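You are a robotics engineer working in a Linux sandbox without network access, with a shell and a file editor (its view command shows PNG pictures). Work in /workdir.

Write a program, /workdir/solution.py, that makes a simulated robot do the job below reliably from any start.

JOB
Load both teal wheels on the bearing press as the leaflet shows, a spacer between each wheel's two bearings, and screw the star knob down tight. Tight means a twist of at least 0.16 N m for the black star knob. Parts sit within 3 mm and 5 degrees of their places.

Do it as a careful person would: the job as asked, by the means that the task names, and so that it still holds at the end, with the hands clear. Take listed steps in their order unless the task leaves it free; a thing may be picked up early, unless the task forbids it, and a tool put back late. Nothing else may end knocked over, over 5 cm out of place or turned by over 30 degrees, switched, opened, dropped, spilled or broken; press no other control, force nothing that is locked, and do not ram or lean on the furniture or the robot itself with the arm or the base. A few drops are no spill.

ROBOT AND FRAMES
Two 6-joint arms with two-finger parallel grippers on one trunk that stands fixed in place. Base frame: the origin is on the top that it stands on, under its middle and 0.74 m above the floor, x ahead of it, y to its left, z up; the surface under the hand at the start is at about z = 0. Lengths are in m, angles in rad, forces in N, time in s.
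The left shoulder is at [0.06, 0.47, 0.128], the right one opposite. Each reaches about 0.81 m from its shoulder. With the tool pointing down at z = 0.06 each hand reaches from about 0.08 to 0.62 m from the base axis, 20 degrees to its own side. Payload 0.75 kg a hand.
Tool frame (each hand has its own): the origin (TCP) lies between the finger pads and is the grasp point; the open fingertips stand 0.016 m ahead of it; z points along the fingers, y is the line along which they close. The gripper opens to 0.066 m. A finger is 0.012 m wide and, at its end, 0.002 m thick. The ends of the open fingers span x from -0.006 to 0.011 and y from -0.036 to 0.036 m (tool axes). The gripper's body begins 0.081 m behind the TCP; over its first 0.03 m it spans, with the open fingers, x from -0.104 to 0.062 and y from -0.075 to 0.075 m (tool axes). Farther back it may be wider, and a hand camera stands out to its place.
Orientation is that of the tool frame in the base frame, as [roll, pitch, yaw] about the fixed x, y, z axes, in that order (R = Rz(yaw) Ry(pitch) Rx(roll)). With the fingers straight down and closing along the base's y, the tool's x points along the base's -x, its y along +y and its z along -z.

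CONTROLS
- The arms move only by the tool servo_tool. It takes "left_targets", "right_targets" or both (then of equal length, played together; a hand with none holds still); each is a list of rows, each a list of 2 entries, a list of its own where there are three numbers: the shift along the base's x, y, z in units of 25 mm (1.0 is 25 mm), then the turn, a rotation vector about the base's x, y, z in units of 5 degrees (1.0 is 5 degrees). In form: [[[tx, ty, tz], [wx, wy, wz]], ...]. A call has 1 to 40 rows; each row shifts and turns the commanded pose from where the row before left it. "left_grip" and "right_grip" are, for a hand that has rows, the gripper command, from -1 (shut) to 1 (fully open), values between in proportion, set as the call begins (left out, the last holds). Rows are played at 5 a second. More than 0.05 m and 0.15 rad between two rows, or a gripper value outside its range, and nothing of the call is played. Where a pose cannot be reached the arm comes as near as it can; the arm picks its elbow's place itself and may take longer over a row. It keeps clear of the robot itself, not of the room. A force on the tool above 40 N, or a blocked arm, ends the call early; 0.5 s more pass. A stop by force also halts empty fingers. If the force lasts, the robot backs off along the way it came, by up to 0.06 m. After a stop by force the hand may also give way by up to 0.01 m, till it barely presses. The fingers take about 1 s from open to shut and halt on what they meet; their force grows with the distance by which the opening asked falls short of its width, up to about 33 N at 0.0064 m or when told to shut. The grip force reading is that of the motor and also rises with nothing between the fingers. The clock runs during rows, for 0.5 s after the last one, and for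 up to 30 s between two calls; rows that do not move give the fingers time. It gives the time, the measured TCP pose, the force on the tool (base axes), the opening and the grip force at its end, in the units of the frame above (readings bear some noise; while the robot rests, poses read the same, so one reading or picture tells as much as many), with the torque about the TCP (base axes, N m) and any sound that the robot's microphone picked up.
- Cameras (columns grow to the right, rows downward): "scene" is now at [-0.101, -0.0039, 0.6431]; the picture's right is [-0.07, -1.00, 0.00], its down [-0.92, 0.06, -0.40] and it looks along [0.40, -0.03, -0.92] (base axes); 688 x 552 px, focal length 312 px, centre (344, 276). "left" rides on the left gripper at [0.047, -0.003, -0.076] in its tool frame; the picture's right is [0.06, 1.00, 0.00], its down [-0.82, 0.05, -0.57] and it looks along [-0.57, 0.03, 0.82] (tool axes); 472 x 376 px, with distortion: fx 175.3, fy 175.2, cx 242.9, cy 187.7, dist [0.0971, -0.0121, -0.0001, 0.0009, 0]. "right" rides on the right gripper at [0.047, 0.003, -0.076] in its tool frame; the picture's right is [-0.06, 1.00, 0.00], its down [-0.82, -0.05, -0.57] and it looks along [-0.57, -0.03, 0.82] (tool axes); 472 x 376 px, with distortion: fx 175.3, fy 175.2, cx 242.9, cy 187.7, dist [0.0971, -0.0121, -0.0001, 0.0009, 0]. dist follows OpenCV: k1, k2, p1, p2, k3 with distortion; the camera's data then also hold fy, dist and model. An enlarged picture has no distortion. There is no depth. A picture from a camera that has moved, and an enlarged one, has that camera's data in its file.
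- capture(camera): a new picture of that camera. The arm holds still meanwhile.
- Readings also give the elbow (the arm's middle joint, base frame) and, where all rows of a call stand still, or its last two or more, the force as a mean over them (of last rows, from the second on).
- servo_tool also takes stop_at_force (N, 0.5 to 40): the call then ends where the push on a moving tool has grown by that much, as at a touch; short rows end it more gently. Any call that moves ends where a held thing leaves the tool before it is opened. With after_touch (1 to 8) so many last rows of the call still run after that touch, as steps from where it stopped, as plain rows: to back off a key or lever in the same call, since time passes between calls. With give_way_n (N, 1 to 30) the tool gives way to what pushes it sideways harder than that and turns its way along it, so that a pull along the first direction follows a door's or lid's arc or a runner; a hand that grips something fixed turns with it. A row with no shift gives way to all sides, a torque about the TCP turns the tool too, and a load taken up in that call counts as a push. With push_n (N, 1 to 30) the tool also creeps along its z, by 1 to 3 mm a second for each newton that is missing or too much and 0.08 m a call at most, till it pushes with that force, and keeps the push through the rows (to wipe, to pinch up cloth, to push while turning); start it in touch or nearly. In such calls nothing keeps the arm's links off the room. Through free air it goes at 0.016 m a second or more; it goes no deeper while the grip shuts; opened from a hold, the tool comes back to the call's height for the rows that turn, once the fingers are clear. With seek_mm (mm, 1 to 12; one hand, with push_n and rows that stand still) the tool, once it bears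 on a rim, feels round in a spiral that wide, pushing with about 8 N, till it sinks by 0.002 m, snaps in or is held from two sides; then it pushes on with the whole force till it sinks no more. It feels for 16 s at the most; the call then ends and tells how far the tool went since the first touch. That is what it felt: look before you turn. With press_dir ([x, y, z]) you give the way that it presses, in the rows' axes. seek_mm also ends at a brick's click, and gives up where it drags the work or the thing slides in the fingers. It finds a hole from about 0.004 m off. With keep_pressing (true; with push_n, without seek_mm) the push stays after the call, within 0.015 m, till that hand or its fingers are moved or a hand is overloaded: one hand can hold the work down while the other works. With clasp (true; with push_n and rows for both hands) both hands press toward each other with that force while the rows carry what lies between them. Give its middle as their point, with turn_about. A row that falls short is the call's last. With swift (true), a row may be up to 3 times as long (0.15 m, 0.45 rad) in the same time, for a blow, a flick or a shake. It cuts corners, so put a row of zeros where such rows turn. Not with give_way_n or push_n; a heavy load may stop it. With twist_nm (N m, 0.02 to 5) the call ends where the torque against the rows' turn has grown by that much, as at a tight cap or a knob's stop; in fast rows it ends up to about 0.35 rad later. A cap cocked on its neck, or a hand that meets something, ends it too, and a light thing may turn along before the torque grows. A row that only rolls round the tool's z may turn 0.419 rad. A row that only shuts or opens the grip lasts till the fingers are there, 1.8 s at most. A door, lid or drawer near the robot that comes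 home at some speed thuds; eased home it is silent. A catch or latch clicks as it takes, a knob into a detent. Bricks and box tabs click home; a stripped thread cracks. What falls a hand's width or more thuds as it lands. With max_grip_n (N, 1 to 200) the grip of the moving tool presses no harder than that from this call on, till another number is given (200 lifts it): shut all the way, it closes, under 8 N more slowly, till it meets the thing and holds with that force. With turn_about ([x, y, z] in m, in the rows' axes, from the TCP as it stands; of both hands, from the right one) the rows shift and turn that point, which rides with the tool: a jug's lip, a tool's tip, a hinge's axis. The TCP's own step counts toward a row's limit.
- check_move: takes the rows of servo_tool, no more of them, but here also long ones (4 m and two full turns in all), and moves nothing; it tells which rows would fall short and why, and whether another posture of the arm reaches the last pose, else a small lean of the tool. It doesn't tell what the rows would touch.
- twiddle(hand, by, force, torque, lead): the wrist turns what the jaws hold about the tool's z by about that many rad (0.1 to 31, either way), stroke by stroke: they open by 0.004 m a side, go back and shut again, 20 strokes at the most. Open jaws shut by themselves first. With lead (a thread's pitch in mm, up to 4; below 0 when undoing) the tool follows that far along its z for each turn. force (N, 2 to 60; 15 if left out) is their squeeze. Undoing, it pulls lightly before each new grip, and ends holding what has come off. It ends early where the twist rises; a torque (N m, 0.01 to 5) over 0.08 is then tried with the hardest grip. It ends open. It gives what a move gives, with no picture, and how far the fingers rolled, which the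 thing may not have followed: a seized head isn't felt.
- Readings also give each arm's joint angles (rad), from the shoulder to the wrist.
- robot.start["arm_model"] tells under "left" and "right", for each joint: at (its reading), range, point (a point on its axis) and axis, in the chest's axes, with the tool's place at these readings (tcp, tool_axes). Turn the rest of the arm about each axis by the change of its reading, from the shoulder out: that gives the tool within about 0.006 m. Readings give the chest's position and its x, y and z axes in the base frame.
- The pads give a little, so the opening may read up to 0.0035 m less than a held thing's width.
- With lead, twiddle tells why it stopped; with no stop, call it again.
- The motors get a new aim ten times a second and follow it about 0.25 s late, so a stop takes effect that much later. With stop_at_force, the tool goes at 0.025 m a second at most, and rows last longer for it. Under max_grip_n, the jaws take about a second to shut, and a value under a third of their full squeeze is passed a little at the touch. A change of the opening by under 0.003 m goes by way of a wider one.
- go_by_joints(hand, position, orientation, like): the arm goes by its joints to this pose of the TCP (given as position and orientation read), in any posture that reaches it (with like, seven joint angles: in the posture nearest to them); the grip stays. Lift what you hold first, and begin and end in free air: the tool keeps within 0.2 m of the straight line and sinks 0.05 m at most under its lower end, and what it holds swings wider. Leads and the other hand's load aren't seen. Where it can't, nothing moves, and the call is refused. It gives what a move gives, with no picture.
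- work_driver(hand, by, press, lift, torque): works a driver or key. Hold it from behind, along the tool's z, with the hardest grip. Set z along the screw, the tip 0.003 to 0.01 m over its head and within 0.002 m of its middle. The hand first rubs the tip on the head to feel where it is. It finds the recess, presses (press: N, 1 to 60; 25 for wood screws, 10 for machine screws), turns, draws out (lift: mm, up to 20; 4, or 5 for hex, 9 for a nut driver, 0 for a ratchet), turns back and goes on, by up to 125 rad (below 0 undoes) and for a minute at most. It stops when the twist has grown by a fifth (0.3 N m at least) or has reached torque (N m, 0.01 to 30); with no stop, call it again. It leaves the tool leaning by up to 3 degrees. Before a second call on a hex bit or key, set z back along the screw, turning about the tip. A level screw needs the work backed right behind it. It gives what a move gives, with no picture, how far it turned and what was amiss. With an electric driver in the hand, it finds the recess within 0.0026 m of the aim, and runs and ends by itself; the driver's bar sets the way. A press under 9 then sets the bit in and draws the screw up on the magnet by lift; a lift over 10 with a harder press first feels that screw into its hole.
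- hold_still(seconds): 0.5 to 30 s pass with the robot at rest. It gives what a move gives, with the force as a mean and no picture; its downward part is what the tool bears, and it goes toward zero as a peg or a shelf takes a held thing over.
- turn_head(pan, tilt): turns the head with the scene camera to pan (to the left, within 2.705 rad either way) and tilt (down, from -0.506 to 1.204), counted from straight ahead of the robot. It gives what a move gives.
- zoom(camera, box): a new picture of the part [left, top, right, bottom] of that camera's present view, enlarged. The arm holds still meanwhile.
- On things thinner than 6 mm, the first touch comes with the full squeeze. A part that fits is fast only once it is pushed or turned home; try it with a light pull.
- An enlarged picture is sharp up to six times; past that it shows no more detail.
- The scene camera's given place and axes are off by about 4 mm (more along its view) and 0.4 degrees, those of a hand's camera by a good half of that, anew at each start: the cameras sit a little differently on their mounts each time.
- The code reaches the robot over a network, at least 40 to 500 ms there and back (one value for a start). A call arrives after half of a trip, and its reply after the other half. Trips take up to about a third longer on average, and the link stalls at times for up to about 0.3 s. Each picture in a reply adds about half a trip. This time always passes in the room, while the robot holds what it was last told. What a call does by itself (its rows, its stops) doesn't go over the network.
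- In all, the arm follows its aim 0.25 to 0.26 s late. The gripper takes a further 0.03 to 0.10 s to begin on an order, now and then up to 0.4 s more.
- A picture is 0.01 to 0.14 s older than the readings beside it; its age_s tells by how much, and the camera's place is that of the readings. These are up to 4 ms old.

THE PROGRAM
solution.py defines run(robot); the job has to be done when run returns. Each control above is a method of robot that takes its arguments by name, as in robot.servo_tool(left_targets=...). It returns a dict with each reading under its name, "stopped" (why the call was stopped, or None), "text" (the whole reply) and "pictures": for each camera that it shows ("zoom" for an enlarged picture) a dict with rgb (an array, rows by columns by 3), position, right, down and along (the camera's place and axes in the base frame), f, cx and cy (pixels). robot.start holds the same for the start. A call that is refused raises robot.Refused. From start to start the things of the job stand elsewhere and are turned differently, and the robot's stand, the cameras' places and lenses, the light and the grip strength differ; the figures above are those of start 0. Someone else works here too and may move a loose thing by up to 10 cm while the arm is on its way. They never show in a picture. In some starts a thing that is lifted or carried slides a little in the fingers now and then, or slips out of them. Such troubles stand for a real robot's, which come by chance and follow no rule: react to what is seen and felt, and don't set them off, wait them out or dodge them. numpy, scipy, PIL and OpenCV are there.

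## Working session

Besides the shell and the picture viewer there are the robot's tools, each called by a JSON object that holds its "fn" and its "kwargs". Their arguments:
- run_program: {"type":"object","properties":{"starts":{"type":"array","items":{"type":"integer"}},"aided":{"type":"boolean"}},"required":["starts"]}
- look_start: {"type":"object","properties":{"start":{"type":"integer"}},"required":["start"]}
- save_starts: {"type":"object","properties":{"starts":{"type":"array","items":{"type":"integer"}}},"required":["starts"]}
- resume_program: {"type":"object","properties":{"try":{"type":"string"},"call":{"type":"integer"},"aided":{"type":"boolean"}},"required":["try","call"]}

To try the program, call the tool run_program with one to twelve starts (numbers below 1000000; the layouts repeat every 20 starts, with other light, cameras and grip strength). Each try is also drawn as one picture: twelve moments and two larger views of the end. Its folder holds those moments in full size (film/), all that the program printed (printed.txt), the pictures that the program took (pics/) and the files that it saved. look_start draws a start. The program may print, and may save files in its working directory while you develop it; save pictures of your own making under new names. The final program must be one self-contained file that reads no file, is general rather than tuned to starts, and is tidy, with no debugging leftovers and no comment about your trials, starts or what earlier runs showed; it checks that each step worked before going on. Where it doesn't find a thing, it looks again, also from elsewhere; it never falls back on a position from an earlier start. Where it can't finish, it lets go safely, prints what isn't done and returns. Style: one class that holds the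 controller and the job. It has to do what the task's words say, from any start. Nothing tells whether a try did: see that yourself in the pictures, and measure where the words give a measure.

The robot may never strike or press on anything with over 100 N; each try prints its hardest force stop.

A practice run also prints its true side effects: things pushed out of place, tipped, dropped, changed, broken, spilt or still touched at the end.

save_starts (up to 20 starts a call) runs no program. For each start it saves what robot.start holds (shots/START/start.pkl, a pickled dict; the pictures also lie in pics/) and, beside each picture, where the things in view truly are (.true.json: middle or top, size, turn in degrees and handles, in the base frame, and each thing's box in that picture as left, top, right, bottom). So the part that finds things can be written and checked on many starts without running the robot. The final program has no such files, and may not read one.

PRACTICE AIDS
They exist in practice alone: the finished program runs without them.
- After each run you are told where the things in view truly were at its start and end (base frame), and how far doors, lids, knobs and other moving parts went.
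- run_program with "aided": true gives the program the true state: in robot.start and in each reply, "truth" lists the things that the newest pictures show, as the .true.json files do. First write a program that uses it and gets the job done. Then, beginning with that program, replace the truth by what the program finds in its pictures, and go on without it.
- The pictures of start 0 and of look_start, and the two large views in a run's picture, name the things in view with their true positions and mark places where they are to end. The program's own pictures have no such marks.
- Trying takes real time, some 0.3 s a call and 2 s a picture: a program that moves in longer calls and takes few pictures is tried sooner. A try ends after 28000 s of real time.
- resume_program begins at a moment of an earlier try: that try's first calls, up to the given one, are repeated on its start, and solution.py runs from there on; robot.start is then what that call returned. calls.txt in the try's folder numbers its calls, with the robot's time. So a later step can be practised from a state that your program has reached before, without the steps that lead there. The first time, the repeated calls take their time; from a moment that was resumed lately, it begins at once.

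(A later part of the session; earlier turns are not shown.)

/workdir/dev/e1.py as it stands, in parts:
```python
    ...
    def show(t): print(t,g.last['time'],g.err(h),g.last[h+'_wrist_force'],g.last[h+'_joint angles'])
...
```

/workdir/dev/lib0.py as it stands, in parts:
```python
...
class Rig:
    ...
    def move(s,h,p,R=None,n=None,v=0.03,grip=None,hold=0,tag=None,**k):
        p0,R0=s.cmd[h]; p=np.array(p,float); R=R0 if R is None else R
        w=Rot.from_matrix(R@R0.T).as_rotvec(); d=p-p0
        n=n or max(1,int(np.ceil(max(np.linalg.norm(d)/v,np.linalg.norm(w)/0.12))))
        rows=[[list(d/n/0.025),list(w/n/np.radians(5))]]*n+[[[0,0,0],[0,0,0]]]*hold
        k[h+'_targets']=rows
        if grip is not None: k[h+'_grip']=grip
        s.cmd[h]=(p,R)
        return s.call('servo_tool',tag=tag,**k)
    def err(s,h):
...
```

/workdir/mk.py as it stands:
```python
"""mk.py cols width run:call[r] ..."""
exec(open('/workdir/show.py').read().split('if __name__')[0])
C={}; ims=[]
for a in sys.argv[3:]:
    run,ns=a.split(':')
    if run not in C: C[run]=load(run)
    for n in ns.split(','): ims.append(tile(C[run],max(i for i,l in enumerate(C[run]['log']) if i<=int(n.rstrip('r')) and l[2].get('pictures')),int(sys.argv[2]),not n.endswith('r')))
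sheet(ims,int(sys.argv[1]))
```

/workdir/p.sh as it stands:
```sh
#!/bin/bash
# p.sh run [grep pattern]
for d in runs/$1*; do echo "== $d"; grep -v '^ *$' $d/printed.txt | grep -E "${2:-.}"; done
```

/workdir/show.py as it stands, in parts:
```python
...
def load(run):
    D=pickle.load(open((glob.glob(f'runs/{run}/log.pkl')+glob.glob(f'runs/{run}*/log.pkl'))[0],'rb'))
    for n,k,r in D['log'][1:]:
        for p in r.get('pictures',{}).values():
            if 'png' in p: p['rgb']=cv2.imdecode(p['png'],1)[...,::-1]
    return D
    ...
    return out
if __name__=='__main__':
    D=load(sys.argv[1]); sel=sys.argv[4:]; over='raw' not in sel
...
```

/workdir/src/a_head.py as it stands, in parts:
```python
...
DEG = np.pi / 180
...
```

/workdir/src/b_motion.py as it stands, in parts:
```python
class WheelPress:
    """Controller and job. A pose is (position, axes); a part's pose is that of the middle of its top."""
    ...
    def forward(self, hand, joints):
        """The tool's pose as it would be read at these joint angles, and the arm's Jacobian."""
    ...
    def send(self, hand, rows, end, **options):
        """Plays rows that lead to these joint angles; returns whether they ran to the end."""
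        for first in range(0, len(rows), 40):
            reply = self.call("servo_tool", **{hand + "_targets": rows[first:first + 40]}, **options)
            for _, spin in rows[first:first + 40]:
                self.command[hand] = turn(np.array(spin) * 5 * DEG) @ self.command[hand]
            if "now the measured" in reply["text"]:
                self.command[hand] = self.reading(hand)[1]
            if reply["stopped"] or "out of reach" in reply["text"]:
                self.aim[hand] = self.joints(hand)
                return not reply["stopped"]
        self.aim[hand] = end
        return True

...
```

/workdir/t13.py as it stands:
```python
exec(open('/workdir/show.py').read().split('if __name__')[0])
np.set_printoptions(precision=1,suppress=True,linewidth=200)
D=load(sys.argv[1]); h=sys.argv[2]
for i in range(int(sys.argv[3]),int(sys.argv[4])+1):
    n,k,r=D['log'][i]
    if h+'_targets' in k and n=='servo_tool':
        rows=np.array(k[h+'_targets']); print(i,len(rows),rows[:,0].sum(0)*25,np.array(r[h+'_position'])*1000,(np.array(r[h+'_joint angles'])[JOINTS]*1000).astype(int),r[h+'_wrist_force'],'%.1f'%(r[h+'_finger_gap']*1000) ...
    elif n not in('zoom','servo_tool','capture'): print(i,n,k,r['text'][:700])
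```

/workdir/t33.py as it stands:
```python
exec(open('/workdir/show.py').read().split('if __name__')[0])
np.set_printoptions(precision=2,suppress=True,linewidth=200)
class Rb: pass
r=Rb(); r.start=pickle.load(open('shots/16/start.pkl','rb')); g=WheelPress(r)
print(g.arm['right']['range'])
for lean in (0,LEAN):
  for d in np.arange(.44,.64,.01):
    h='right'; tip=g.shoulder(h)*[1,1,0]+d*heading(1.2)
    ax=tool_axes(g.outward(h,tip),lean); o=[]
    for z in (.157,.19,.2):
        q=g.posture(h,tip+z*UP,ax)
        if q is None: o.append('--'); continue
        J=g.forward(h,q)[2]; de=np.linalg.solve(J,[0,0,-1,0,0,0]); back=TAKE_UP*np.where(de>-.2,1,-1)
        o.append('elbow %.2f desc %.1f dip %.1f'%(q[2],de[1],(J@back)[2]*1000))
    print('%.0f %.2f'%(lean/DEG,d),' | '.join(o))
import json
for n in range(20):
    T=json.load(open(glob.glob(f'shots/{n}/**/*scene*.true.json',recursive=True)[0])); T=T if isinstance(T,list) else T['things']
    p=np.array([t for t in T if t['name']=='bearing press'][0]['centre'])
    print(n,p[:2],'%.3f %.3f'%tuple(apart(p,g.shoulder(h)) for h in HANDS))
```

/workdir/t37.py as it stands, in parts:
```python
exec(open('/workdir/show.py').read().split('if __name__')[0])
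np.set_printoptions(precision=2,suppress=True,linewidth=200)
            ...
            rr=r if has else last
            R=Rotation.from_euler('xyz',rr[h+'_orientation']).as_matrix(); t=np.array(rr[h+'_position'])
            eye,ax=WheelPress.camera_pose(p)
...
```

View /workdir/m.png

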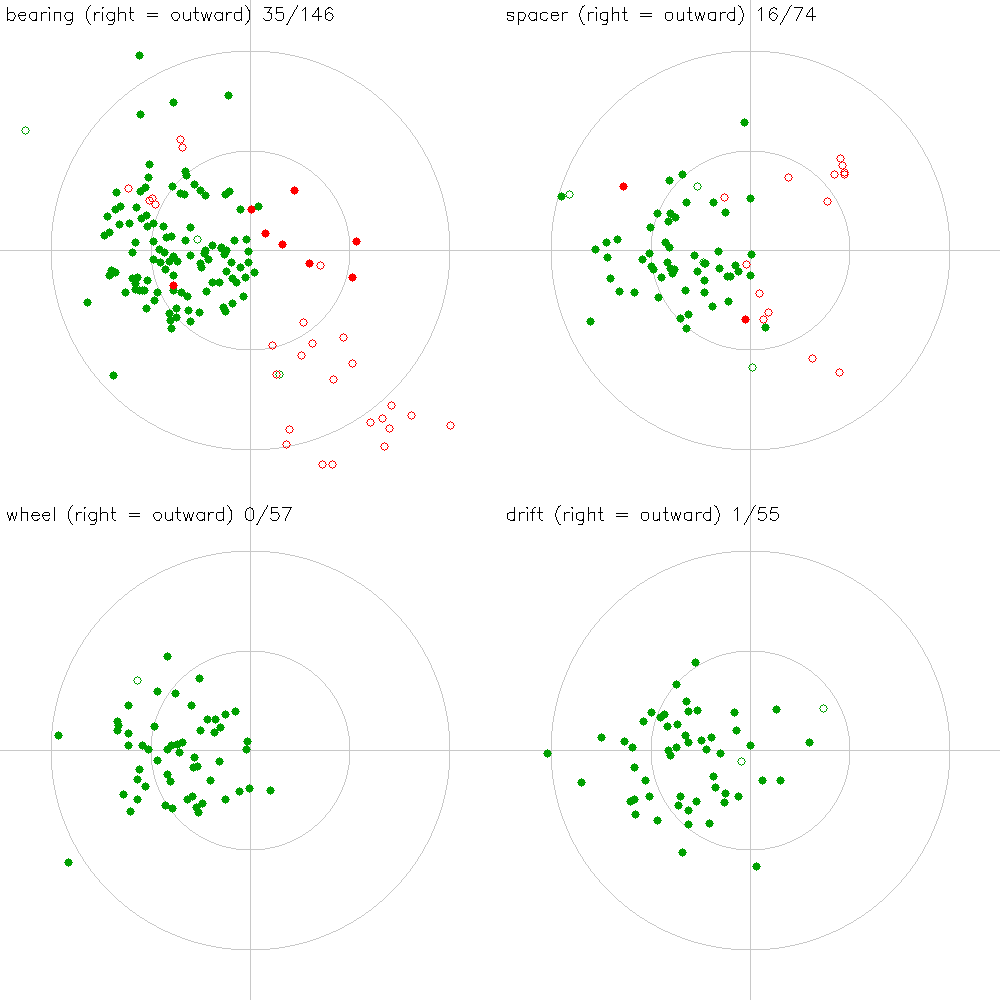

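```bash
cd /workdir && python3 t13.py 045_start6416 right 470 560 | grep -v check_move; ./p.sh 04[012] '\] stroke|--- knob| rod \[.*\] \[' | cut -c1-110
```

```text
471 7 [ -0.   -0.  -13.6] [244.9  30.  155.2] [ 1199   623   887    45  1580 -2625] [5.1, 12.1, 6.6] 35.4 
472 5 [0. 0. 0.] [244.7  30.1 151.6] [ 1201   578   981    45  1487 -2616] [4.0, 9.7, 6.5] 34.1 stopped in row 5 (righ
473 40 [-0.   0.1 -0.9] [249.4  29.7 150.9] [1187  606  935   61 1527 2124] [6.6, 12.0, 6.7] 34.1 
474 4 [-0.   0.  -0.1] [248.   29.  150.6] [1189  597  951   59 1515 2599] [2.4, 5.3, 2.2] 34.2 
475 5 [0. 0. 0.] [245.9  29.9 150.5] [1190  597  951   65 1515 2609] [1.7, 3.6, 0.6] 65.9 
476 4 [-0.  -0.  49.5] [245.9  29.7 204.4] [1190  620  733   65 1702 2621] [-5.6, -13.5, -4.9] 65.9 
477 40 [ 0.  -0.1  0.9] [244.8  32.6 191. ] [ 1206   637   745    33  1686 -2136] [4.6, 13.8, 2.9] 65.9 
478 4 [ 0.  -0.   0.1] [245.   32.2 191.6] [ 1201   632   754    45  1681 -2615] [6.6, 17.1, 4.5] 65.9 
479 3 [  6.7   1.9 -11.4] [248.9  33.8 192.4] [ 1196   733   565    45  1824 -2613] [-5.7, -13.6, -5.4] 65.9 
480 7 [ -5.1  -0.6 -10. ] [246.9  33.3 169.2] [ 1199   702   702    45  1728 -2620] [7.1, 17.5, 4.0] 65.9 
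481 7 [-0.6 -1.9 10.5] [248.5  31.3 180.4] [ 1196   674   716    44  1717 -2627] [6.6, 17.2, 4.6] 65.9 
482 7 [-1.3  0.1 -0.4] [247.3  32.3 179.4] [ 1197   677   712    45  1719 -2625] [8.1, 17.5, 4.9] 65.9 
484 2 [6.  1.2 6.7] [249.2  30.9 199.8] [ 1194   691   618    44  1791 -2620] [-6.5, -12.1, -5.1] 65.9 
485 2 [-0.  0. -0.] [250.1  31.2 200.5] [ 1194   703   592    40  1806 -2428] [1.4, 2.9, 3.4] 65.9 
486 8 [ -5.   -0.6 -34.4] [247.1  30.7 152.7] [ 1199   649   852    38  1607 -2424] [7.1, 16.4, 3.3] 65.9 
487 7 [ 0.7  1.9 -0.9] [246.7  32.5 151.1] [ 1199   654   846    44  1606 -2417] [7.0, 15.8, 3.1] 65.9 
488 7 [0.7 0.  0.4] [248.7  32.2 152.9] [ 1194   653   843    45  1606 -2419] [6.0, 14.6, 2.1] 65.9 
490 5 [0. 0. 0.] [247.1  32.9 151.6] [ 1197   651   852    47  1599 -2417] [2.9, 6.7, -0.8] 34.4 
491 35 [-0.   0.1 -0.8] [250.3  30.8 152. ] [1183  689  784   66 1667 1756] [6.0, 11.0, -0.1] 34.3 
492 5 [0. 0. 0.] [247.4  32.  152.8] [1187  688  782   70 1667 1763] [1.4, 4.9, -2.2] 66.0 
493 35 [ 0.  -0.1  0.8] [245.5  33.3 151.6] [ 1201   656   845    45  1607 -2412] [5.0, 12.4, 1.5] 66.0 
494 7 [ 1.9 -1.6 -1.9] [250.5  30.5 150.3] [ 1189   656   848    47  1607 -2426] [7.3, 16.2, 3.4] 66.0 
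496 5 [0. 0. 0.] [249.9  30.2 150.4] [ 1190   648   862    45  1597 -2424] [5.0, 13.4, 0.2] 35.6 
497 35 [-0.   0.1 -0.8] [251.6  29.7 150.6] [1180  686  794   66 1662 1752] [8.1, 15.1, 4.2] 35.8 
498 5 [0. 0. 0.] [250.3  30.6 151. ] [1182  684  796   70 1656 1756] [5.7, 13.1, 1.0] 65.7 
499 35 [ 0.  -0.1  0.8] [246.5  31.5 151.1] [ 1197   649   859    45  1600 -2419] [1.3, 2.8, -4.4] 65.7 
500 7 [ 1.2 -0.9 -0.3] [250.8  30.2 149.6] [ 1189   654   853    44  1604 -2426] [6.7, 16.8, 2.8] 65.7 
502 5 [0. 0. 0.] [252.   29.3 149.5] [ 1187   644   871    45  1588 -2424] [5.2, 11.4, -0.2] 34.5 
503 35 [-0.   0.1 -0.8] [252.4  28.8 150.1] [1178  677  810   68 1648 1749] [1.8, 2.6, -0.6] 33.9 
504 5 [0. 0. 0.] [250.9  29.3 149.8] [1180  675  813   70 1648 1754] [-0.4, 1.5, -3.2] 65.8 
505 35 [ 0.  -0.1  0.8] [247.7  30.5 150.4] [ 1196   646   866    45  1595 -2421] [2.5, 6.3, 0.4] 65.8 
506 7 [ 1.3 -1.2 -0.5] [252.5  28.3 148.9] [ 1185   644   871    47  1592 -2431] [6.5, 15.2, 3.1] 65.8 
508 5 [0. 0. 0.] [251.9  27.8 149.4] [ 1187   639   880    44  1587 -2428] [0.0, -1.3, -1.1] 35.4 
509 35 [-0.   0.1 -0.8] [256.   25.7 149.9] [1171  670  824   65 1642 1747] [4.7, 9.0, 0.2] 35.4 
510 5 [0. 0. 0.] [251.6  27.8 151.1] [1178  670  822   68 1642 1758] [2.9, 5.5, -1.4] 65.7 
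511 35 [ 0.  -0.1  0.8] [250.8  28.9 149.9] [ 1189   642   873    45  1590 -2419] [5.5, 13.8, 3.0] 65.7 
512 7 [ 3.5 -2.8 -1.1] [256.   26.  147.8] [ 1176   639   887    47  1581 -2431] [7.4, 16.1, 2.0] 65.7 
514 5 [0. 0. 0.] [255.8  25.9 147.9] [ 1178   634   894    44  1574 -2429] [5.9, 14.8, 0.2] 35.6 
515 35 [-0.   0.1 -0.8] [254.4  26.6 151. ] [1173  661  836   68 1630 1742] [7.2, 17.0, 4.9] 34.2 
516 5 [0. 0. 0.] [254.   26.3 150.7] [1173  660  840   70 1630 1747] [5.5, 11.8, 1.7] 66.1 
517 35 [ 0.  -0.1  0.8] [254.2  26.  149.5] [ 1182   637   883    42  1588 -2438] [4.4, 10.0, 0.5] 66.1 
518 7 [-1.6  0.7 -0.6] [255.1  26.5 150.5] [ 1180   641   874    45  1592 -2440] [5.8, 14.0, 2.4] 66.1 
519 7 [-0.7  0.1 -3.2] [253.2  26.3 144.6] [ 1182   641   894    45  1578 -2438] [6.5, 15.0, 2.9] 66.1 
520 7 [0.7 0.2 1.6] [254.8  27.1 146.7] [ 1182   644   880    42  1587 -2438] [5.2, 13.7, 1.9] 66.1 
522 7 [2.8 0.  4.7] [257.1  28.1 153.4] [ 1178   653   843    44  1613 -2449] [5.3, 12.6, 2.3] 66.1 
523 7 [ 0.2 -0.7 -1.1] [258.2  27.1 149.7] [ 1175   653   853    45  1606 -2447] [7.2, 16.4, 2.8] 66.1 
525 7 [-2.6 -1.4 -3.7] [254.1  25.  146.5] [ 1180   628   908    45  1567 -2443] [6.2, 15.4, 1.9] 66.1 
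526 7 [0.7 0.4 0.2] [254.9  26.2 147.6] [ 1178   639   885    47  1585 -2443] [6.6, 14.2, 2.8] 66.1 
528 5 [0. 0. 0.] [254.7  25.4 147.4] [ 1180   635   894    44  1580 -2440] [5.8, 13.1, 1.1] 35.5 
529 35 [-0.   0.1 -0.8] [260.   21.9 147.9] [1162  663  845   59 1635 1733] [0.8, -2.9, -0.4] 35.5 
530 5 [0. 0. 0.] [253.2  25.1 148.1] [1175  661  843   65 1634 1745] [3.4, 7.0, -0.5] 66.1 
531 35 [ 0.  -0.1  0.8] [251.3  25.3 147.5] [ 1185   630   902    44  1578 -2435] [5.8, 12.4, 1.5] 66.1 
532 8 [ 4.9 -4.1 -0.5] [259.5  20.3 158.9] [ 1168   600   916    44  1569 -2454] [1.7, 4.3, 3.4] 66.1 
533 7 [  0.5   1.6 -12.1] [258.3  21.9 150.8] [ 1169   618   913    45  1569 -2454] [1.4, 0.7, 3.5] 66.1 
534 8 [ 1.7 -0.  -4. ] [260.6  21.8 144.4] [ 1168   634   908    45  1573 -2449] [-3.8, -7.7, -1.1] 66.1 
536 7 [1.2 1.2 5.2] [262.7  23.6 134. ] [ 1164   672   873    47  1595 -2452] [7.4, 16.1, 1.2] 66.1 
537 7 [-1.1 -0.5 16.5] [261.5  24.4 151.5] [ 1169   651   852    40  1611 -2449] [6.7, 15.1, 3.2] 66.1 
538 7 [ 0.1 -0.8 -0.6] [261.6  23.7 150.4] [ 1166   641   874    49  1593 -2452] [6.1, 15.5, 2.7] 66.1 
540 8 [-2.3 -1.9 -4.4] [258.  19. 161.] [ 1169   586   934    45  1560 -2450] [1.0, 2.4, 3.9] 66.1 
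541 7 [  1.3   2.5 -14.9] [259.9  23.4 148.5] [ 1168   630   901    47  1573 -2452] [-0.5, -0.2, 2.3] 66.1 
542 8 [-0.6 -1.9 -2.4] [260.   21.7 143.5] [ 1168   632   911    45  1571 -2454] [-2.3, -7.1, -1.0] 66.1 
543 8 [-0.4 -0.1  1.5] [258.7  21.1 145.3] [ 1169   628   913    45  1573 -2452] [-0.8, -1.7, 0.7] 66.1 
545 5 [0. 0. 0.] [258.   21.4 142.4] [ 1171   628   922    44  1566 -2452] [0.4, 1.7, 1.5] 35.7 
546 35 [-0.   0.  -0.8] [260.   21.6 141.9] [1161  663  860   65 1621 1726] [0.8, -0.7, 0.8] 35.7 
547 5 [0. 0. 0.] [258.4  21.6 141.4] [1162  663  862   65 1621 1737] [3.6, 6.1, 2.6] 65.5 
548 35 [ 0.  -0.   0.8] [256.4  22.4 131.9] [ 1173   653   915    45  1571 -2445] [2.3, 5.4, -2.9] 65.5 
549 8 [1.1 0.3 0.1] [260.2  21.7 144.9] [ 1168   625   920    44  1562 -2454] [1.1, 2.3, 2.4] 65.5 
551 5 [0. 0. 0.] [258.9  21.7 144.2] [ 1169   627   920    44  1564 -2452] [-3.1, -10.0, -0.1] 34.2 
552 35 [-0.   0.  -0.8] [259.1  22.  143.5] [1164  668  848   59 1634 1152] [4.2, 10.5, 5.8] 34.2 stopped in row 31 (rig
553 1 [-0.  0. -0.] [259.1  22.  143.5] [1164  668  848   59 1634 1152] [1.0, 3.7, 0.3] 34.0 
554 1 [-0.  0. -0.] [259.1  22.  143.5] [1164  668  848   59 1634 1152] [5.1, 6.9, 3.9] 34.0 
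555 1 [-0.  0. -0.] [259.1  22.  143.4] [1164  668  848   59 1632 1178] [6.2, 10.3, 5.7] 34.0 
556 5 [0. 0. 0.] [259.1  21.4 142.8] [1164  668  852   59 1632 1215] [2.7, 6.7, 2.3] 66.2 
557 4 [-0.  -0.  57.2] [260.1  22.4 204.4] [1164  750  490   59 1904 1230] [-6.2, -13.7, -4.5] 66.2 
558 33 [ 0.  -0.   0.8] [259.9  22.  196.3] [ 1168   867   297    52  2037 -2670] [-1.1, -2.8, -1.6] 66.2 
559 2 [  5.3   0.7 -10.9] [265.5  26.1 182.8] [ 1168   810   456    30  1913 -2669] [6.1, 15.7, 3.3] 66.2 
560 7 [ -5.1  -0.7 -10. ] [261.3  23.5 170.5] [ 1171   731   644    33  1796 -2677] [8.1, 18.1, 3.2] 66.2 
== runs/040_start212
[21 43s] left rod [241.78   5.17 128.62] [-0.71 -0.26  1.02]
[29 60s] right rod [236.88   1.64 124.14] [-0.8  -2.23 -1.02]
[378 626s] --- knob right [ 269.4  -314.71   32.  ] tilt [-1.34  0.05]
[423 741s] stroke [ 0.27  0.98 -1.13] [2.1, 2.7, 3.5] 0.07 34.2
[429 763s] stroke [ 0.38  0.57 -1.81] [3.9, 8.5, 9.2] 0.11 35.3
[435 785s] stroke [-0.65  1.42 -1.55] [0.1, 0.3, 1.3] 0.04 35.1
[441 807s] stroke [-0.5   0.47 -0.96] [1.4, -1.3, 4.2] 0.05 34.2
[447 828s] stroke [ 0.38  0.61 -2.41] [-0.9, -5.6, -0.1] 0.01 35.4
[453 850s] stroke [ 0.54  0.4  -3.47] [3.2, 5.4, 7.1] 0.11 35.4
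[459 872s] stroke [-0.44  0.92 -0.36] [3.9, 8.9, 9.7] 0.07 34.5
[469 895s] stroke [ 0.56  1.24 -1.42] [2.7, 3.1, 1.1] 0.39 35.3
== runs/040_start213
[22 52s] left rod [246.6  -22.6  132.23] [0.62 0.36 3.67]
[30 71s] right rod [245.12 -15.51 131.79] [-0.74  0.87 -4.17]
[398 770s] --- knob right [ 279.26 -343.45   32.  ] tilt [-1.05 -0.33]
[443 899s] stroke [-1.84 -0.35 -2.21] [2.7, 3.5, 10.0] 0.06 34.0
[450 925s] stroke [-0.9  -0.71 -1.77] [3.8, 8.2, 9.7] 0.05 34.9
[456 948s] stroke [-1.46 -0.22  0.5 ] [2.9, 6.7, 8.6] 0.07 34.3
[464 974s] stroke [-1.9  -0.18 -2.01] [0.9, 0.2, 4.6] 0.05 34.3
[473 1004s] stroke [-2.7   0.1  -3.16] [2.6, 8.0, 10.4] 0.04 35.0
[481 1030s] stroke [-1.93 -0.09 -3.28] [4.3, 8.9, 9.9] 0.05 35.1
[490 1059s] stroke [-1.02 -0.62 -4.09] [0.9, -0.5, 2.7] 0.06 34.2
[501 1090s] stroke [-2.22 -2.36 -2.85] [1.3, 2.3, 2.3] 0.31 34.1
== runs/040_start216
[21 43s] left rod [245.35  28.58 129.12] [ 0.36 -0.76  3.37]
[30 62s] right rod [245.77  32.13 129.84] [-2.84 -1.77  1.61]
[398 685s] --- knob right [ 290.03 -302.92   32.  ] tilt [-2.02  0.46]
[445 804s] stroke [-0.13 -1.32  2.04] [4.4, 11.5, 0.1] 0.07 34.1
[456 835s] stroke [-2.32 -0.14 -0.55] [-1.1, 0.3, -4.9] 0.06 35.1
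[465 861s] stroke [-0.53 -1.04  0.33] [-2.8, -6.2, -5.7] 0.01 35.3
[471 883s] stroke [-0.38 -1.46  1.47] [3.4, 10.1, 0.4] 0.05 34.0
[477 904s] stroke [-0.53 -1.4   0.17] [0.2, 0.0, -6.1] 0.04 35.4
[483 926s] stroke [-0.28 -1.28  2.08] [4.5, 8.4, -0.2] 0.03 35.5
[489 948s] stroke [ 3.58 -4.24 -0.77] [8.2, 13.8, 1.6] 0.08 33.9
[499 972s] stroke [-2.12 -1.88  0.07] [-4.1, -12.9, -2.5] 0.31 34.9
== runs/040_start217
[21 51s] left rod [294.97   8.62 129.4 ] [-0.26  1.02  1.27]
[29 71s] right rod [288.69  16.32 128.19] [-2.72 -0.88  0.63]
[490 1040s] --- knob right [ 338.05 -325.43   32.  ] tilt [ 10.43 -15.01]
[516 1104s] --- knob left [135. -30.  16.] tilt [-0. -0.]
[560 1245s] stroke [ 0.46 -0.25 -1.09] [6.4, -12.8, 10.1] 0.07 35.4
[567 1272s] stroke [ 0.54 -0.35 -1.47] [6.0, -9.9, 12.0] 0.04 35.3
[573 1297s] stroke [ 0.41  0.15 -3.26] [4.8, -10.0, 8.6] 0.05 34.2
[579 1322s] stroke [ 1.24 -0.52 -2.49] [1.0, -3.8, 3.6] 0.07 34.4
[590 1357s] stroke [ 1.09 -0.64 -1.77] [-5.1, 10.3, -0.1] 0.07 35.2
[604 1400s] stroke [ 1.55 -0.83 -2.29] [-1.0, 0.0, 0.5] 0.05 34.1
[613 1430s] stroke [ 1.17 -0.37 -0.38] [0.7, 1.9, 2.0] 0.04 34.4
[628 1466s] stroke [ 1.08  0.49 -0.32] [4.4, -10.8, 5.8] 0.36 36.0
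== runs/041_start218
[21 40s] left rod [239.69 -12.48 131.18] [ 1.18  0.13 -1.38]
[30 59s] right rod [245.27 -15.91 127.47] [ 2.73  1.34 -2.15]
[350 569s] --- knob right [ 267.65 -314.8    32.  ] tilt [-4.34 12.52]
[372 596s] --- knob right [ 267.49 -314.65   32.  ] tilt [-4.18 12.37]
[398 649s] --- knob right [ 267.54 -314.68   32.  ] tilt [-4.21 12.43]
[422 704s] --- knob right [ 185. -270.   28.] tilt [-0. -0.]
[465 798s] stroke [ 0.74  0.08 -2.32] [5.3, 7.7, 8.4] 0.04 34.0
[471 820s] stroke [ 0.55  1.75 -3.46] [2.6, 5.4, 2.8] 0.07 34.3
[481 846s] stroke [ 0.67  0.04 -1.71] [0.7, -0.2, -0.8] 0.06 35.4
[487 868s] stroke [ 0.66  0.4  -1.39] [3.4, 8.6, 8.3] 0.09 34.2
[493 889s] stroke [ 0.28  1.14 -0.99] [3.4, 8.4, 10.0] 0.07 33.9
[499 911s] stroke [ 0.7   0.72 -3.12] [0.8, 2.5, 3.2] 0.08 35.6
[505 933s] stroke [ 0.96  0.08 -1.23] [2.6, 6.7, 8.0] 0.04 34.4
[514 955s] stroke [ 0.11  0.41 -1.23] [2.9, 3.4, 1.7] 0.34 34.3
== runs/041_start220
[21 48s] left rod [255.52 -10.43 129.46] [-1.41 -2.   -0.61]
[29 66s] right rod [247.48 -15.89 132.69] [-0.98  0.5  -1.57]
[394 777s] --- knob right [ 287.77 -332.74   32.  ] tilt [-1.75 -0.32]
[436 894s] stroke [ 0.2  -0.12 -1.47] [-2.1, -5.8, 0.7] 0.0 34.2
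[442 918s] stroke [ 0.04 -0.17 -1.34] [-2.5, -5.5, 0.1] 0.03 35.3
[448 940s] stroke [-0.17  1.33 -2.59] [-1.1, -3.3, -0.3] 0.06 35.3
[454 963s] stroke [ 0.27  0.17 -1.77] [-3.6, -10.3, 0.3] 0.03 35.3
[460 986s] stroke [-0.21  1.19  1.6 ] [-1.7, -6.3, 0.8] 0.06 34.1
[466 1010s] stroke [0.4  0.47 0.03] [-4.0, -9.5, 0.6] 0.07 35.8
[472 1034s] stroke [-0.38  1.93 -1.16] [1.9, 3.9, 0.0] 0.07 34.7
[485 1064s] stroke [-0.65  0.72  0.09] [2.5, 6.1, 2.5] 0.33 33.9
== runs/041_start221
[21 47s] left rod [242.44  -9.18 131.98] [-4.39  6.93  3.69]
[29 67s] right rod [231.01  -2.63 129.99] [-2.45 -0.29  0.91]
[405 821s] --- knob right [ 287.86 -341.05   32.  ] tilt [-1.45 -0.34]
[457 964s] stroke [ 0.3  -0.28 -2.83] [2.2, 4.7, 5.4] 0.05 34.0
[463 988s] stroke [-0.51 -0.26  0.64] [-0.5, -4.3, -0.5] 0.06 35.3
[469 1012s] stroke [ 0.31 -0.28 -0.44] [1.2, 0.3, 3.4] 0.07 35.1
[475 1036s] stroke [-0.45 -0.07 -1.01] [3.0, 6.5, 8.9] 0.05 34.1
[481 1060s] stroke [-0.02 -0.45 -1.18] [2.8, 4.3, 7.0] 0.05 35.5
[487 1083s] stroke [-1.39  0.62 -0.6 ] [0.5, -1.8, 0.7] 0.04 34.3
[499 1120s] stroke [ 0.22 -0.59 -1.56] [-1.7, -6.2, 1.2] 0.01 34.1
[509 1147s] stroke [-0.29  0.08 -0.46] [-2.5, -9.2, -6.5] 0.32 35.3
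== runs/041_start223
[21 42s] left rod [242.95 -27.41 134.96] [2.94 0.26 0.6 ]
[29 59s] right rod [245.73 -16.71 125.93] [-1.12 -0.42 -1.11]
[350 619s] --- knob right [ 289.94 -345.96   32.  ] tilt [-1.84  0.05]
[393 734s] stroke [-1.48  0.29  1.54] [-1.1, -3.6, 4.6] 0.03 33.8
[399 757s] stroke [ 1.18 -0.76 -2.78] [1.6, 1.6, 2.8] 0.02 35.0
[405 780s] stroke [-0.5  -0.11  0.49] [-1.0, -2.5, 2.1] 0.06 34.8
[411 802s] stroke [-0.27 -0.68  0.52] [-1.3, -6.8, -0.1] 0.06 34.0
[417 825s] stroke [ 0.32 -0.38 -1.4 ] [-0.9, -3.2, 0.9] 0.08 35.3
[423 847s] stroke [-0.8   0.34 -0.22] [-0.6, -1.8, 2.2] 0.05 34.5
[430 872s] stroke [ 0.18 -0.42 -0.01] [-3.0, -9.2, 0.7] 0.03 34.0
[439 895s] stroke [-0.5  -0.29  0.08] [-2.0, -7.6, -6.1] 0.33 35.4
== runs/041_start227
[21 40s] left rod [288.49 -24.72 131.86] [ 3.3   1.72 -0.59]
[29 56s] right rod [294.26 -12.25 129.62] [ 0.61  0.46 -2.87]
[374 635s] --- knob right [ 318.29 -357.82   32.  ] tilt [-1.09  0.02]
[420 747s] stroke [ 0.19  0.32 -1.65] [6.0, 9.8, 9.4] 0.04 33.9
[427 770s] stroke [-0.19  0.42 -0.32] [4.9, 7.9, 10.0] 0.06 35.3
[435 794s] stroke [ 0.55 -0.5  -2.23] [6.2, 11.2, 10.4] 0.05 35.5
[442 818s] stroke [ 0.56 -0.71 -1.65] [6.2, 10.5, 10.4] -0.01 34.2
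[449 842s] stroke [-0.9   0.64  0.52] [5.0, 8.9, 9.0] 0.03 34.1
[462 877s] stroke [-0.16  0.8  -2.18] [2.4, 3.1, 5.3] 0.08 35.7
[472 906s] stroke [ 0.3  -0.16 -3.43] [6.5, 8.5, 8.7] 0.07 34.1
[483 932s] stroke [-1.31 -0.86 -0.98] [-4.2, -10.2, -3.7] 0.31 34.3
== runs/042_start222
[21 44s] left rod [320.2   41.74 128.21] [-0.74 -1.06 -2.18]
[31 64s] right rod [316.45  35.34 130.34] [ 0.49 -0.3  -0.84]
[377 664s] --- knob right [ 336.17 -283.12   32.  ] tilt [-1.5   0.05]
[401 713s] --- knob left [135. -30.  16.] tilt [-0. -0.]
[456 863s] stroke [ 0.52  0.44 -3.05] [4.7, -8.2, 9.2] 0.03 34.3
[462 886s] stroke [ 1.03  0.89 -2.97] [4.6, -5.8, 3.8] 0.06 34.9
[468 909s] stroke [ 0.12 -0.18  0.39] [2.3, -3.9, 7.3] 0.09 35.5
[474 931s] stroke [ 0.84  0.43 -1.15] [5.9, -7.2, 9.9] 0.03 34.4
[480 954s] stroke [ 1.5   0.89 -1.41] [2.9, -5.1, 8.5] 0.07 34.6
[488 979s] stroke [ 0.31 -0.01 -2.16] [6.0, -9.4, 9.5] 0.05 35.7
[494 1002s] stroke [ 0.2   0.08 -1.2 ] [6.8, -8.1, 9.7] 0.05 34.0
[504 1027s] stroke [-0.01  1.58  0.56] [-2.4, 3.4, -0.5] 0.31 35.0
== runs/042_start225
[21 47s] left rod [247.96 -21.32 128.63] [ 1.56 -1.13 -0.46]
[29 65s] right rod [246.98 -14.88 130.44] [-1.85  0.37  0.7 ]
[442 846s] --- knob right [ 287.71 -341.19   32.  ] tilt [-2.02 -0.18]
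[485 962s] stroke [-0.44 -1.2  -1.75] [1.2, 2.3, 5.7] 0.08 34.1
[492 988s] stroke [-0.43 -1.44 -2.  ] [2.9, 5.7, 4.1] 0.09 35.2
[499 1013s] stroke [ 0.72 -1.37 -0.73] [3.8, 6.4, 9.8] 0.03 35.1
[505 1036s] stroke [-0.17 -1.39 -1.55] [3.3, 6.6, 10.3] 0.07 34.0
[512 1062s] stroke [ 0.71 -1.71 -1.71] [3.7, 8.9, 9.3] 0.06 35.3
[521 1090s] stroke [ 1.5  -1.87 -3.02] [4.8, 8.1, 8.0] 0.09 35.2
[530 1119s] stroke [-0.18 -1.   -2.85] [3.2, 3.0, 8.8] 0.05 33.9
[539 1143s] stroke [ 0.21 -0.64 -1.44] [-3.2, -7.2, -4.4] 0.33 35.2
== runs/042_start226
[21 43s] left rod [235.64 -16.78 128.31] [ 0.08 -0.15 -0.29]
[30 62s] right rod [241.86 -25.02 129.09] [ 0.54 -2.12  3.61]
[397 680s] --- knob right [ 255.35 -347.18   32.  ] tilt [-1.1   0.23]
[450 800s] stroke [-0.92  1.01 -1.1 ] [1.3, 1.8, 5.6] 0.05 34.2
[457 824s] stroke [-0.37  0.87 -2.9 ] [4.4, 6.9, 8.0] 0.06 35.3
[463 845s] stroke [-1.1   1.18 -0.59] [2.5, 4.4, 7.8] 0.05 34.9
[469 867s] stroke [-0.77  1.08  0.16] [3.6, 5.1, 9.5] 0.07 34.3
[475 888s] stroke [-1.27  1.65 -1.06] [3.3, 7.1, 9.5] 0.09 35.7
[481 910s] stroke [-1.13  1.57 -2.54] [2.9, 5.6, 7.0] 0.04 34.4
[487 931s] stroke [-1.46  1.22  0.38] [1.4, 5.6, 8.4] 0.08 34.6
[498 955s] stroke [-0.78  1.23 -1.68] [-0.2, -3.2, -1.3] 0.32 35.9
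== runs/042_start230
[21 42s] left rod [302.32  38.3  126.26] [-0.29 -2.56 -0.41]
[31 62s] right rod [300.21  26.83 126.26] [-1.03 -1.86  1.29]
[460 774s] --- knob right [ 329.09 -289.43   32.  ] tilt [-1.03 -0.41]
[481 815s] --- knob left [160. 120.  16.] tilt [-0.  0.]
[529 939s] stroke [ 0.   -0.13 -1.25] [-1.2, 3.4, 1.8] 0.05 34.9
[535 960s] stroke [ 1.94 -1.38 -2.16] [1.2, -0.1, 0.4] 0.08 34.2
[543 984s] stroke [ 0.85 -0.32 -0.65] [-2.7, 5.3, -0.7] 0.05 33.9
[549 1006s] stroke [ 0.69 -0.05 -0.9 ] [-6.0, 10.3, -0.5] 0.06 35.3
[555 1028s] stroke [ 1.46 -0.88 -1.27] [-1.2, 4.1, -0.3] 0.09 33.7
[561 1050s] stroke [ 0.63  0.09 -0.78] [-3.8, 7.1, -0.2] 0.06 34.4
[569 1074s] stroke [-0.01 -0.05 -2.24] [-3.5, 6.9, 0.4] 0.09 35.6
[578 1096s] stroke [ 1.03  0.35 -1.59] [-3.2, 3.1, -1.6] 0.32 33.9
== runs/042_start239
[21 44s] left rod [285.99  23.24 131.78] [0.25 1.16 2.74]
[30 62s] right rod [287.1   29.56 133.08] [-0.8   0.91  0.57]
[400 703s] --- knob right [ 323.35 -289.14   32.  ] tilt [-1.63 -0.65]
[438 791s] --- knob left [135. -30.  16.] tilt [0. 0.]
[481 909s] stroke [ 1.04 -0.83  0.05] [1.9, -2.1, 4.1] 0.04 33.6
[487 932s] stroke [ 0.44 -0.29 -0.38] [-1.5, 3.5, 2.1] 0.06 34.8
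[493 954s] stroke [ 0.73 -0.45 -2.2 ] [4.4, -7.9, 7.4] 0.06 35.8
[499 976s] stroke [ 0.67 -0.66 -0.95] [0.0, 1.2, 2.3] -0.01 34.2
[505 998s] stroke [ 1.58 -0.35 -1.91] [4.2, -9.1, 8.5] 0.05 35.0
[513 1023s] stroke [ 1.49 -0.92 -1.56] [5.3, -9.9, 8.5] 0.07 35.8
[519 1045s] stroke [ 1.02 -0.2  -2.21] [2.8, -5.9, 8.9] 0.08 34.1
[529 1069s] stroke [ 1.66  0.57 -1.61] [-3.8, 9.3, -5.1] 0.34 34.7
```

```bash
cd /workdir && cat > t39.py <<'E'
exec(open('/workdir/show.py').read().split('if __name__')[0])
import re
np.set_printoptions(precision=2,suppress=True,linewidth=200)
D=load(sys.argv[1]); h=sys.argv[2]
class R: start=D['log'][0][2]
g=WheelPress(R)
for i,(n,k,r) in enumerate(D['log']):
    if n=='servo_tool' and h+'_targets' in k:
        t=r['text']; odd=('reach' in t or r['stopped'] or 'measured' in t and 'now the' in t)
        if odd or i in range(int(sys.argv[3]),int(sys.argv[4])):
            s=pickle.loads(D['log'][i+1][2]['snap']) if i+1<len(D['log']) else None
            if not s: continue
            Rr=Rotation.from_euler('xyz',r[h+'_orientation']).as_matrix()
            A=g.forward(h,s['aim'][h])[1]
            print(i,'read z',Rr[:2,2]/DEG,'cmd z',s['command'][h][:2,2]/DEG,'aim z',A[:2,2]/DEG, t[:t.find('time')][:420].replace('\n',' ') if odd else '')
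E
python3 t39.py 045_start6416 right 455 500; python3 - <<'E'
exec(open('/workdir/show.py').read().split('if __name__')[0])
D=load('045_start6416')
print(D['log'][472][2]['text'][:1500])
E
```

```text
455 read z [-2.29  2.43] cmd z [-0.95  2.71] aim z [-2.19  2.35] 
456 read z [-3.47  1.62] cmd z [-0.95  2.71] aim z [-2.19  2.35] 
458 read z [-3.47  1.61] cmd z [-0.95  2.71] aim z [-2.19  2.35] 
459 read z [-2.37  0.55] cmd z [-1.83  2.74] aim z [-1.83  1.44] 
460 read z [-1.78  2.36] cmd z [-1.7   4.01] aim z [-1.75  2.5 ] 
461 read z [-1.92  2.32] cmd z [-1.65  4.22] aim z [-1.83  2.48] 
463 read z [-1.9   2.33] cmd z [-1.52  4.45] aim z [-1.9   2.33] 
464 read z [-1.79  1.98] cmd z [-1.32  4.83] aim z [-1.79  1.98] 
465 read z [-2.14  2.13] cmd z [-1.23  5.55] aim z [-2.14  2.13] 
466 read z [-1.82  2.4 ] cmd z [-0.77  6.12] aim z [-1.77  2.52] 
468 read z [-1.57  2.83] cmd z [-0.7   6.31] aim z [-1.62  2.78] 
469 read z [-1.71  2.72] cmd z [-0.78  6.24] aim z [-1.7   2.71] 
471 read z [-1.41  3.63] cmd z [-0.78  6.24] aim z [-1.7   2.71] 
472 read z [-0.35  6.04] cmd z [-0.35  6.04] aim z [-0.35  6.04] 
473 read z [-1.54  5.18] cmd z [-0.35  6.04] aim z [-0.35  6.04] 
474 read z [-1.46  5.33] cmd z [-0.35  6.04] aim z [-0.31  6.03] 
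475 read z [-1.71  5.41] cmd z [-0.35  6.04] aim z [-0.31  6.03] 
476 read z [-1.52  6.02] cmd z [-0.35  6.04] aim z [-0.31  6.03] 
477 read z [-0.35  4.52] cmd z [-0.35  6.04] aim z [-0.31  6.03] 
478 read z [-0.8   4.99] cmd z [-0.35  6.04] aim z [-0.35  6.04] 
479 read z [-1.89  1.9 ] cmd z [-1.88  1.45] aim z [-1.88  1.45] 
480 read z [-2.2   1.43] cmd z [-1.7   2.71] aim z [-2.2   1.43] 
481 read z [-1.63  2.71] cmd z [-1.21  3.99] aim z [-1.66  2.71] 
482 read z [-1.75  2.76] cmd z [-1.25  4.  ] aim z [-1.73  2.74] 
484 read z [-1.43  3.23] cmd z [-1.42  2.73] aim z [-1.91  1.48] 
485 read z [-1.34  2.89] cmd z [-1.42  2.73] aim z [-1.92  1.49] 
486 read z [-1.44  2.51] cmd z [-1.2   3.95] aim z [-1.44  2.51] 
487 read z [-1.61  2.75] cmd z [-1.45  4.15] aim z [-1.65  2.74] 
488 read z [-1.66  2.98] cmd z [-1.51  4.12] aim z [-1.68  2.87] 
490 read z [-1.71  3.08] cmd z [-1.51  4.12] aim z [-1.68  2.87] 
491 read z [-3.37  1.43] cmd z [-1.51  4.12] aim z [-1.6   2.87] 
492 read z [-3.6   1.59] cmd z [-1.51  4.12] aim z [-1.6   2.87] 
493 read z [-1.76  2.81] cmd z [-1.51  4.12] aim z [-1.68  2.87] 
494 read z [-1.91  2.6 ] cmd z [-1.53  3.96] aim z [-1.83  2.64] 
496 read z [-1.71  2.83] cmd z [-1.53  3.96] aim z [-1.83  2.64] 
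497 read z [-3.37  1.43] cmd z [-1.53  3.96] aim z [-1.75  2.64] 
498 read z [-3.64  1.74] cmd z [-1.53  3.96] aim z [-1.75  2.64] 
499 read z [-1.76  2.8 ] cmd z [-1.53  3.96] aim z [-1.83  2.64] 
552 read z [-3.28  0.96] cmd z [-3.28  0.96] aim z [-3.28  0.96] 
time: 857.8
left_position: [0.3243, 0.4418, 0.2515]
left_orientation: [3.109, -0.47, 0.555]
left_wrist_force: [-0.2, -0.6, 0.2]
left_mean force: [-0.14, -0.48, -0.2]
left_torque: [0.08, -0.03, 0.01]
left_finger_gap: 0.0661
left_grip_force: 0.0
left_joint angles: [0.365, -0.539, 0.0, 2.065, -0.36, 1.307, -2.192]
left_elbow: [-0.0349, 0.508, 0.4159]
right_position: [0.2447, 0.0301, 0.1516]
right_orientation: [-3.055, -0.061, 0.67]
right_wrist_force: [4.0, 9.7, 6.5]
right_mean force: [1.67, 2.4, 8.39]
right_torque: [-0.49, 0.03, 0.02]
right_finger_gap: 0.0341
right_grip_force: 17.6
right_joint angles: [1.201, 0.578, 0.0, 0.981, 0.045, 1.487, -2.616]
right_elbow: [0.1383, -0.2696, 0.3461]
right joints allow a turn about the tool's z of: [5.585, -0.349]
the right tool went since the first touch: [-0.0003, 0.0002, -0.0037]
chest position: [0.0001, 0.0001, 0.128]
chest axes: [[1.0, 0.0, 0.0], [0.0, 1.0, 0.0], [0.0, 0.0, 1.0]]
head pan, tilt: [-0.035, 1.028]
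stopped in row 5 (right hand): it sank and bears again, or is held from two sides; the commanded pose is now the measured one
```

```bash
cd /workdir && python3 mk.py 4 400 045_start9187:125,128,135,142,161,163,165,169,173,175,179,206 && python3 t13.py 045_start9187 right 158 208 | grep -v check_move; python3 t33.py | tail -24
```

```text
158 8 [ -0.    0.  123.8] [ 231.6 -163.6  199.1] [ 1220  -241  1993  -323  1065 -2398] [1.0, 0.3, -5.3] 20.7 
159 6 [ 36.2 126.7  -0.5] [268.1 -38.1 201.5] [ 1232   140  1564  -311  1042 -2443] [-2.7, -7.5, -3.7] 20.7 
160 8 [ -2.2   1.1 -44.6] [266.1 -34.6 163.3] [ 1237   185  1623  -323   969 -2412] [0.4, 0.9, 2.5] 20.7 
162 8 [ 22.2  16.7 -12.6] [288.9 -17.7 149.8] [ 1201   271  1546  -311   944 -2457] [0.3, -1.7, 1.9] 20.7 
164 8 [ 0.5 -0.8  1.2] [289.2 -19.1 151.1] [ 1201   267  1548  -319   948 -2452] [-0.2, -2.6, 1.3] 20.7 
166 8 [ 0.1 -1.5  0.4] [288.6 -19.8 152.2] [ 1199   262  1553  -312   946 -2457] [0.7, 0.3, 2.5] 20.7 
167 8 [ 0.4 -0.4 -0.3] [288.8 -21.2 150. ] [ 1199   262  1560  -312   942 -2459] [-1.1, -3.6, 0.5] 20.7 
168 8 [0.3 0.4 1. ] [289.2 -20.9 151.5] [ 1199   262  1557  -318   944 -2450] [0.1, 1.1, 1.8] 20.7 
170 8 [-0.1 -1.4  0.1] [289.2 -23.  152.2] [ 1199   255  1566  -321   941 -2450] [0.8, 1.6, 2.9] 20.7 
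171 8 [-0.   0.5 -0.3] [289.1 -21.3 152.2] [ 1199   258  1559  -316   944 -2456] [0.7, 0.6, 4.1] 20.7 
172 8 [ 0.  -0.5 -0.3] [289.  -21.7 152.3] [ 1197   257  1560  -312   944 -2457] [0.9, 0.8, 3.4] 20.7 
174 10 [ -0.   -0.  -21.4] [290.6 -18.7 143.9] [ 1199   260  1593  -337   881 -2428] [-0.4, 2.7, 15.4] 20.7 
176 4 [-0.  -0.  56.1] [288.1 -22.2 170.1] [ 1199   260  1485  -291  1044 -2494] [-0.6, -0.2, -6.0] 20.7 
177 3 [-19.9 -15.9  23.5] [270.1 -35.9 199.8] [ 1225   154  1548  -295  1047 -2461] [3.8, 9.0, 1.4] 20.7 
178 8 [ -2.2   1.1 -44.7] [267.4 -37.2 166.7] [ 1232   175  1628  -323   967 -2421] [0.6, 1.3, 3.2] 20.7 
180 8 [ 21.   18.5 -14.7] [288.5 -18.5 151.3] [ 1201   265  1550  -316   944 -2450] [0.8, 1.2, 3.1] 20.7 
182 8 [ 0.1 -0.   0.2] [287.7 -18.1 150.7] [ 1206   269  1548  -321   948 -2442] [-0.2, 1.1, 4.7] 20.7 
183 8 [ 0.5 -0.3  0.5] [288.9 -19.  151.8] [ 1203   267  1546  -318   949 -2447] [0.5, 1.0, 4.0] 20.7 
185 8 [ 0.8 -1.1 -0.1] [289.1 -19.3 150.9] [ 1201   265  1552  -316   946 -2452] [0.6, 2.1, 2.6] 20.7 
186 8 [ 0.3 -0.3  0.4] [289.5 -19.6 152.3] [ 1199   265  1548  -311   948 -2457] [-0.2, 0.9, 4.3] 20.7 
188 8 [-0.1 -1.  -0.4] [290.4 -21.  151.8] [ 1196   262  1555  -312   946 -2459] [0.5, 0.8, 2.5] 20.7 
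189 8 [-0.6  0.2 -0.1] [288.7 -20.  150.1] [ 1199   265  1555  -314   946 -2456] [-1.1, -1.1, 1.2] 20.7 
190 8 [ 0.4 -0.4  0.9] [288.5 -20.6 150.9] [ 1201   262  1555  -316   946 -2454] [-1.4, -2.1, 0.8] 20.7 
191 8 [ 0.5 -0.1  0.4] [289.3 -21.2 152.3] [ 1201   258  1559  -321   944 -2440] [0.4, 0.7, 3.7] 20.7 
193 10 [ -0.   -0.  -21.5] [290.8 -18.1 143.4] [ 1201   262  1593  -347   880 -2412] [0.6, 1.2, 14.5] 20.7 
195 4 [-0.  -0.  56.6] [288.8 -21.8 171.2] [ 1201   262  1480  -302  1051 -2480] [0.9, -0.9, -5.9] 20.7 
196 3 [-20.  -16.6  23.1] [270.1 -33.8 199.7] [ 1230   161  1539  -305  1051 -2452] [4.3, 9.4, 1.7] 20.7 
197 8 [ -2.2   1.1 -44.8] [267.3 -36.2 165.5] [ 1234   180  1625  -325   967 -2416] [-0.3, -2.3, 1.6] 20.7 
199 8 [ 20.2  18.3 -14. ] [288.  -18.6 152.3] [ 1203   264  1550  -318   946 -2449] [0.3, 1.4, 2.8] 20.7 
200 8 [-0.3  0.3 -0.5] [286.7 -18.  152.1] [ 1208   265  1548  -323   949 -2442] [0.2, 1.5, 3.2] 20.7 
201 8 [ 0.4 -0.  -0.4] [288.1 -17.  150. ] [ 1204   274  1543  -318   951 -2449] [0.7, -1.3, 2.1] 20.7 
202 8 [-0.4 -0.6  0.9] [288.  -18.3 152.4] [ 1203   265  1546  -314   949 -2449] [0.5, 1.0, 3.4] 20.7 
204 8 [-0.6  0.3 -0.5] [286.1 -17.2 149.7] [ 1208   272  1546  -316   951 -2447] [-0.3, -2.1, 0.8] 20.7 
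205 8 [ 0.6 -0.4  1.1] [286.5 -17.9 151. ] [ 1208   267  1550  -323   949 -2440] [-0.2, -3.4, 1.8] 20.7 
207 10 [ -0.   -0.  -20.7] [287.7 -17.8 133.7] [ 1206   283  1590  -339   890 -2417] [1.8, 2.0, 4.7] 20.7 
208 11 [  0.   -0.  -47.5] [287.4 -18.1 115.8] [ 1206   298  1625  -353   843 -2400] [1.1, 0.0, -5.9] 20.7 stopped in row 6 (righ
27 0.60 elbow 0.96 desc 0.1 dip -24.2 | elbow 0.84 desc -0.6 dip 14.1 | elbow 0.80 desc -0.8 dip 14.2
27 0.61 elbow 0.88 desc -0.1 dip -24.5 | elbow 0.74 desc -0.9 dip 14.5 | elbow 0.68 desc -1.3 dip 14.5
27 0.62 elbow 0.78 desc -0.4 dip 14.8 | elbow 0.61 desc -1.7 dip 14.9 | elbow 0.54 desc -2.5 dip 14.4
27 0.63 elbow 0.66 desc -0.9 dip 15.1 | elbow 0.42 desc -4.2 dip 14.8 | elbow 0.17 desc 53.2 dip -15.0
0 [ 0.25 -0.02] 0.526 0.489
1 [ 0.24 -0.01] 0.510 0.495
2 [0.32 0.04] 0.503 0.569
3 [ 0.25 -0.02] 0.526 0.489
4 [ 0.25 -0.02] 0.526 0.489
5 [ 0.25 -0.02] 0.526 0.489
6 [ 0.24 -0.02] 0.517 0.487
7 [ 0.3  -0.01] 0.538 0.515
8 [0.25 0.01] 0.494 0.517
9 [0.28 0.  ] 0.514 0.521
10 [0.3  0.03] 0.502 0.555
11 [0.29 0.01] 0.511 0.536
12 [0.24 0.  ] 0.501 0.508
13 [ 0.25 -0.02] 0.526 0.489
14 [0.24 0.  ] 0.498 0.506
15 [0.24 0.01] 0.489 0.517
16 [0.25 0.03] 0.480 0.535
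17 [0.3  0.01] 0.517 0.536
18 [ 0.24 -0.01] 0.514 0.494
19 [0.29 0.03] 0.498 0.549
```

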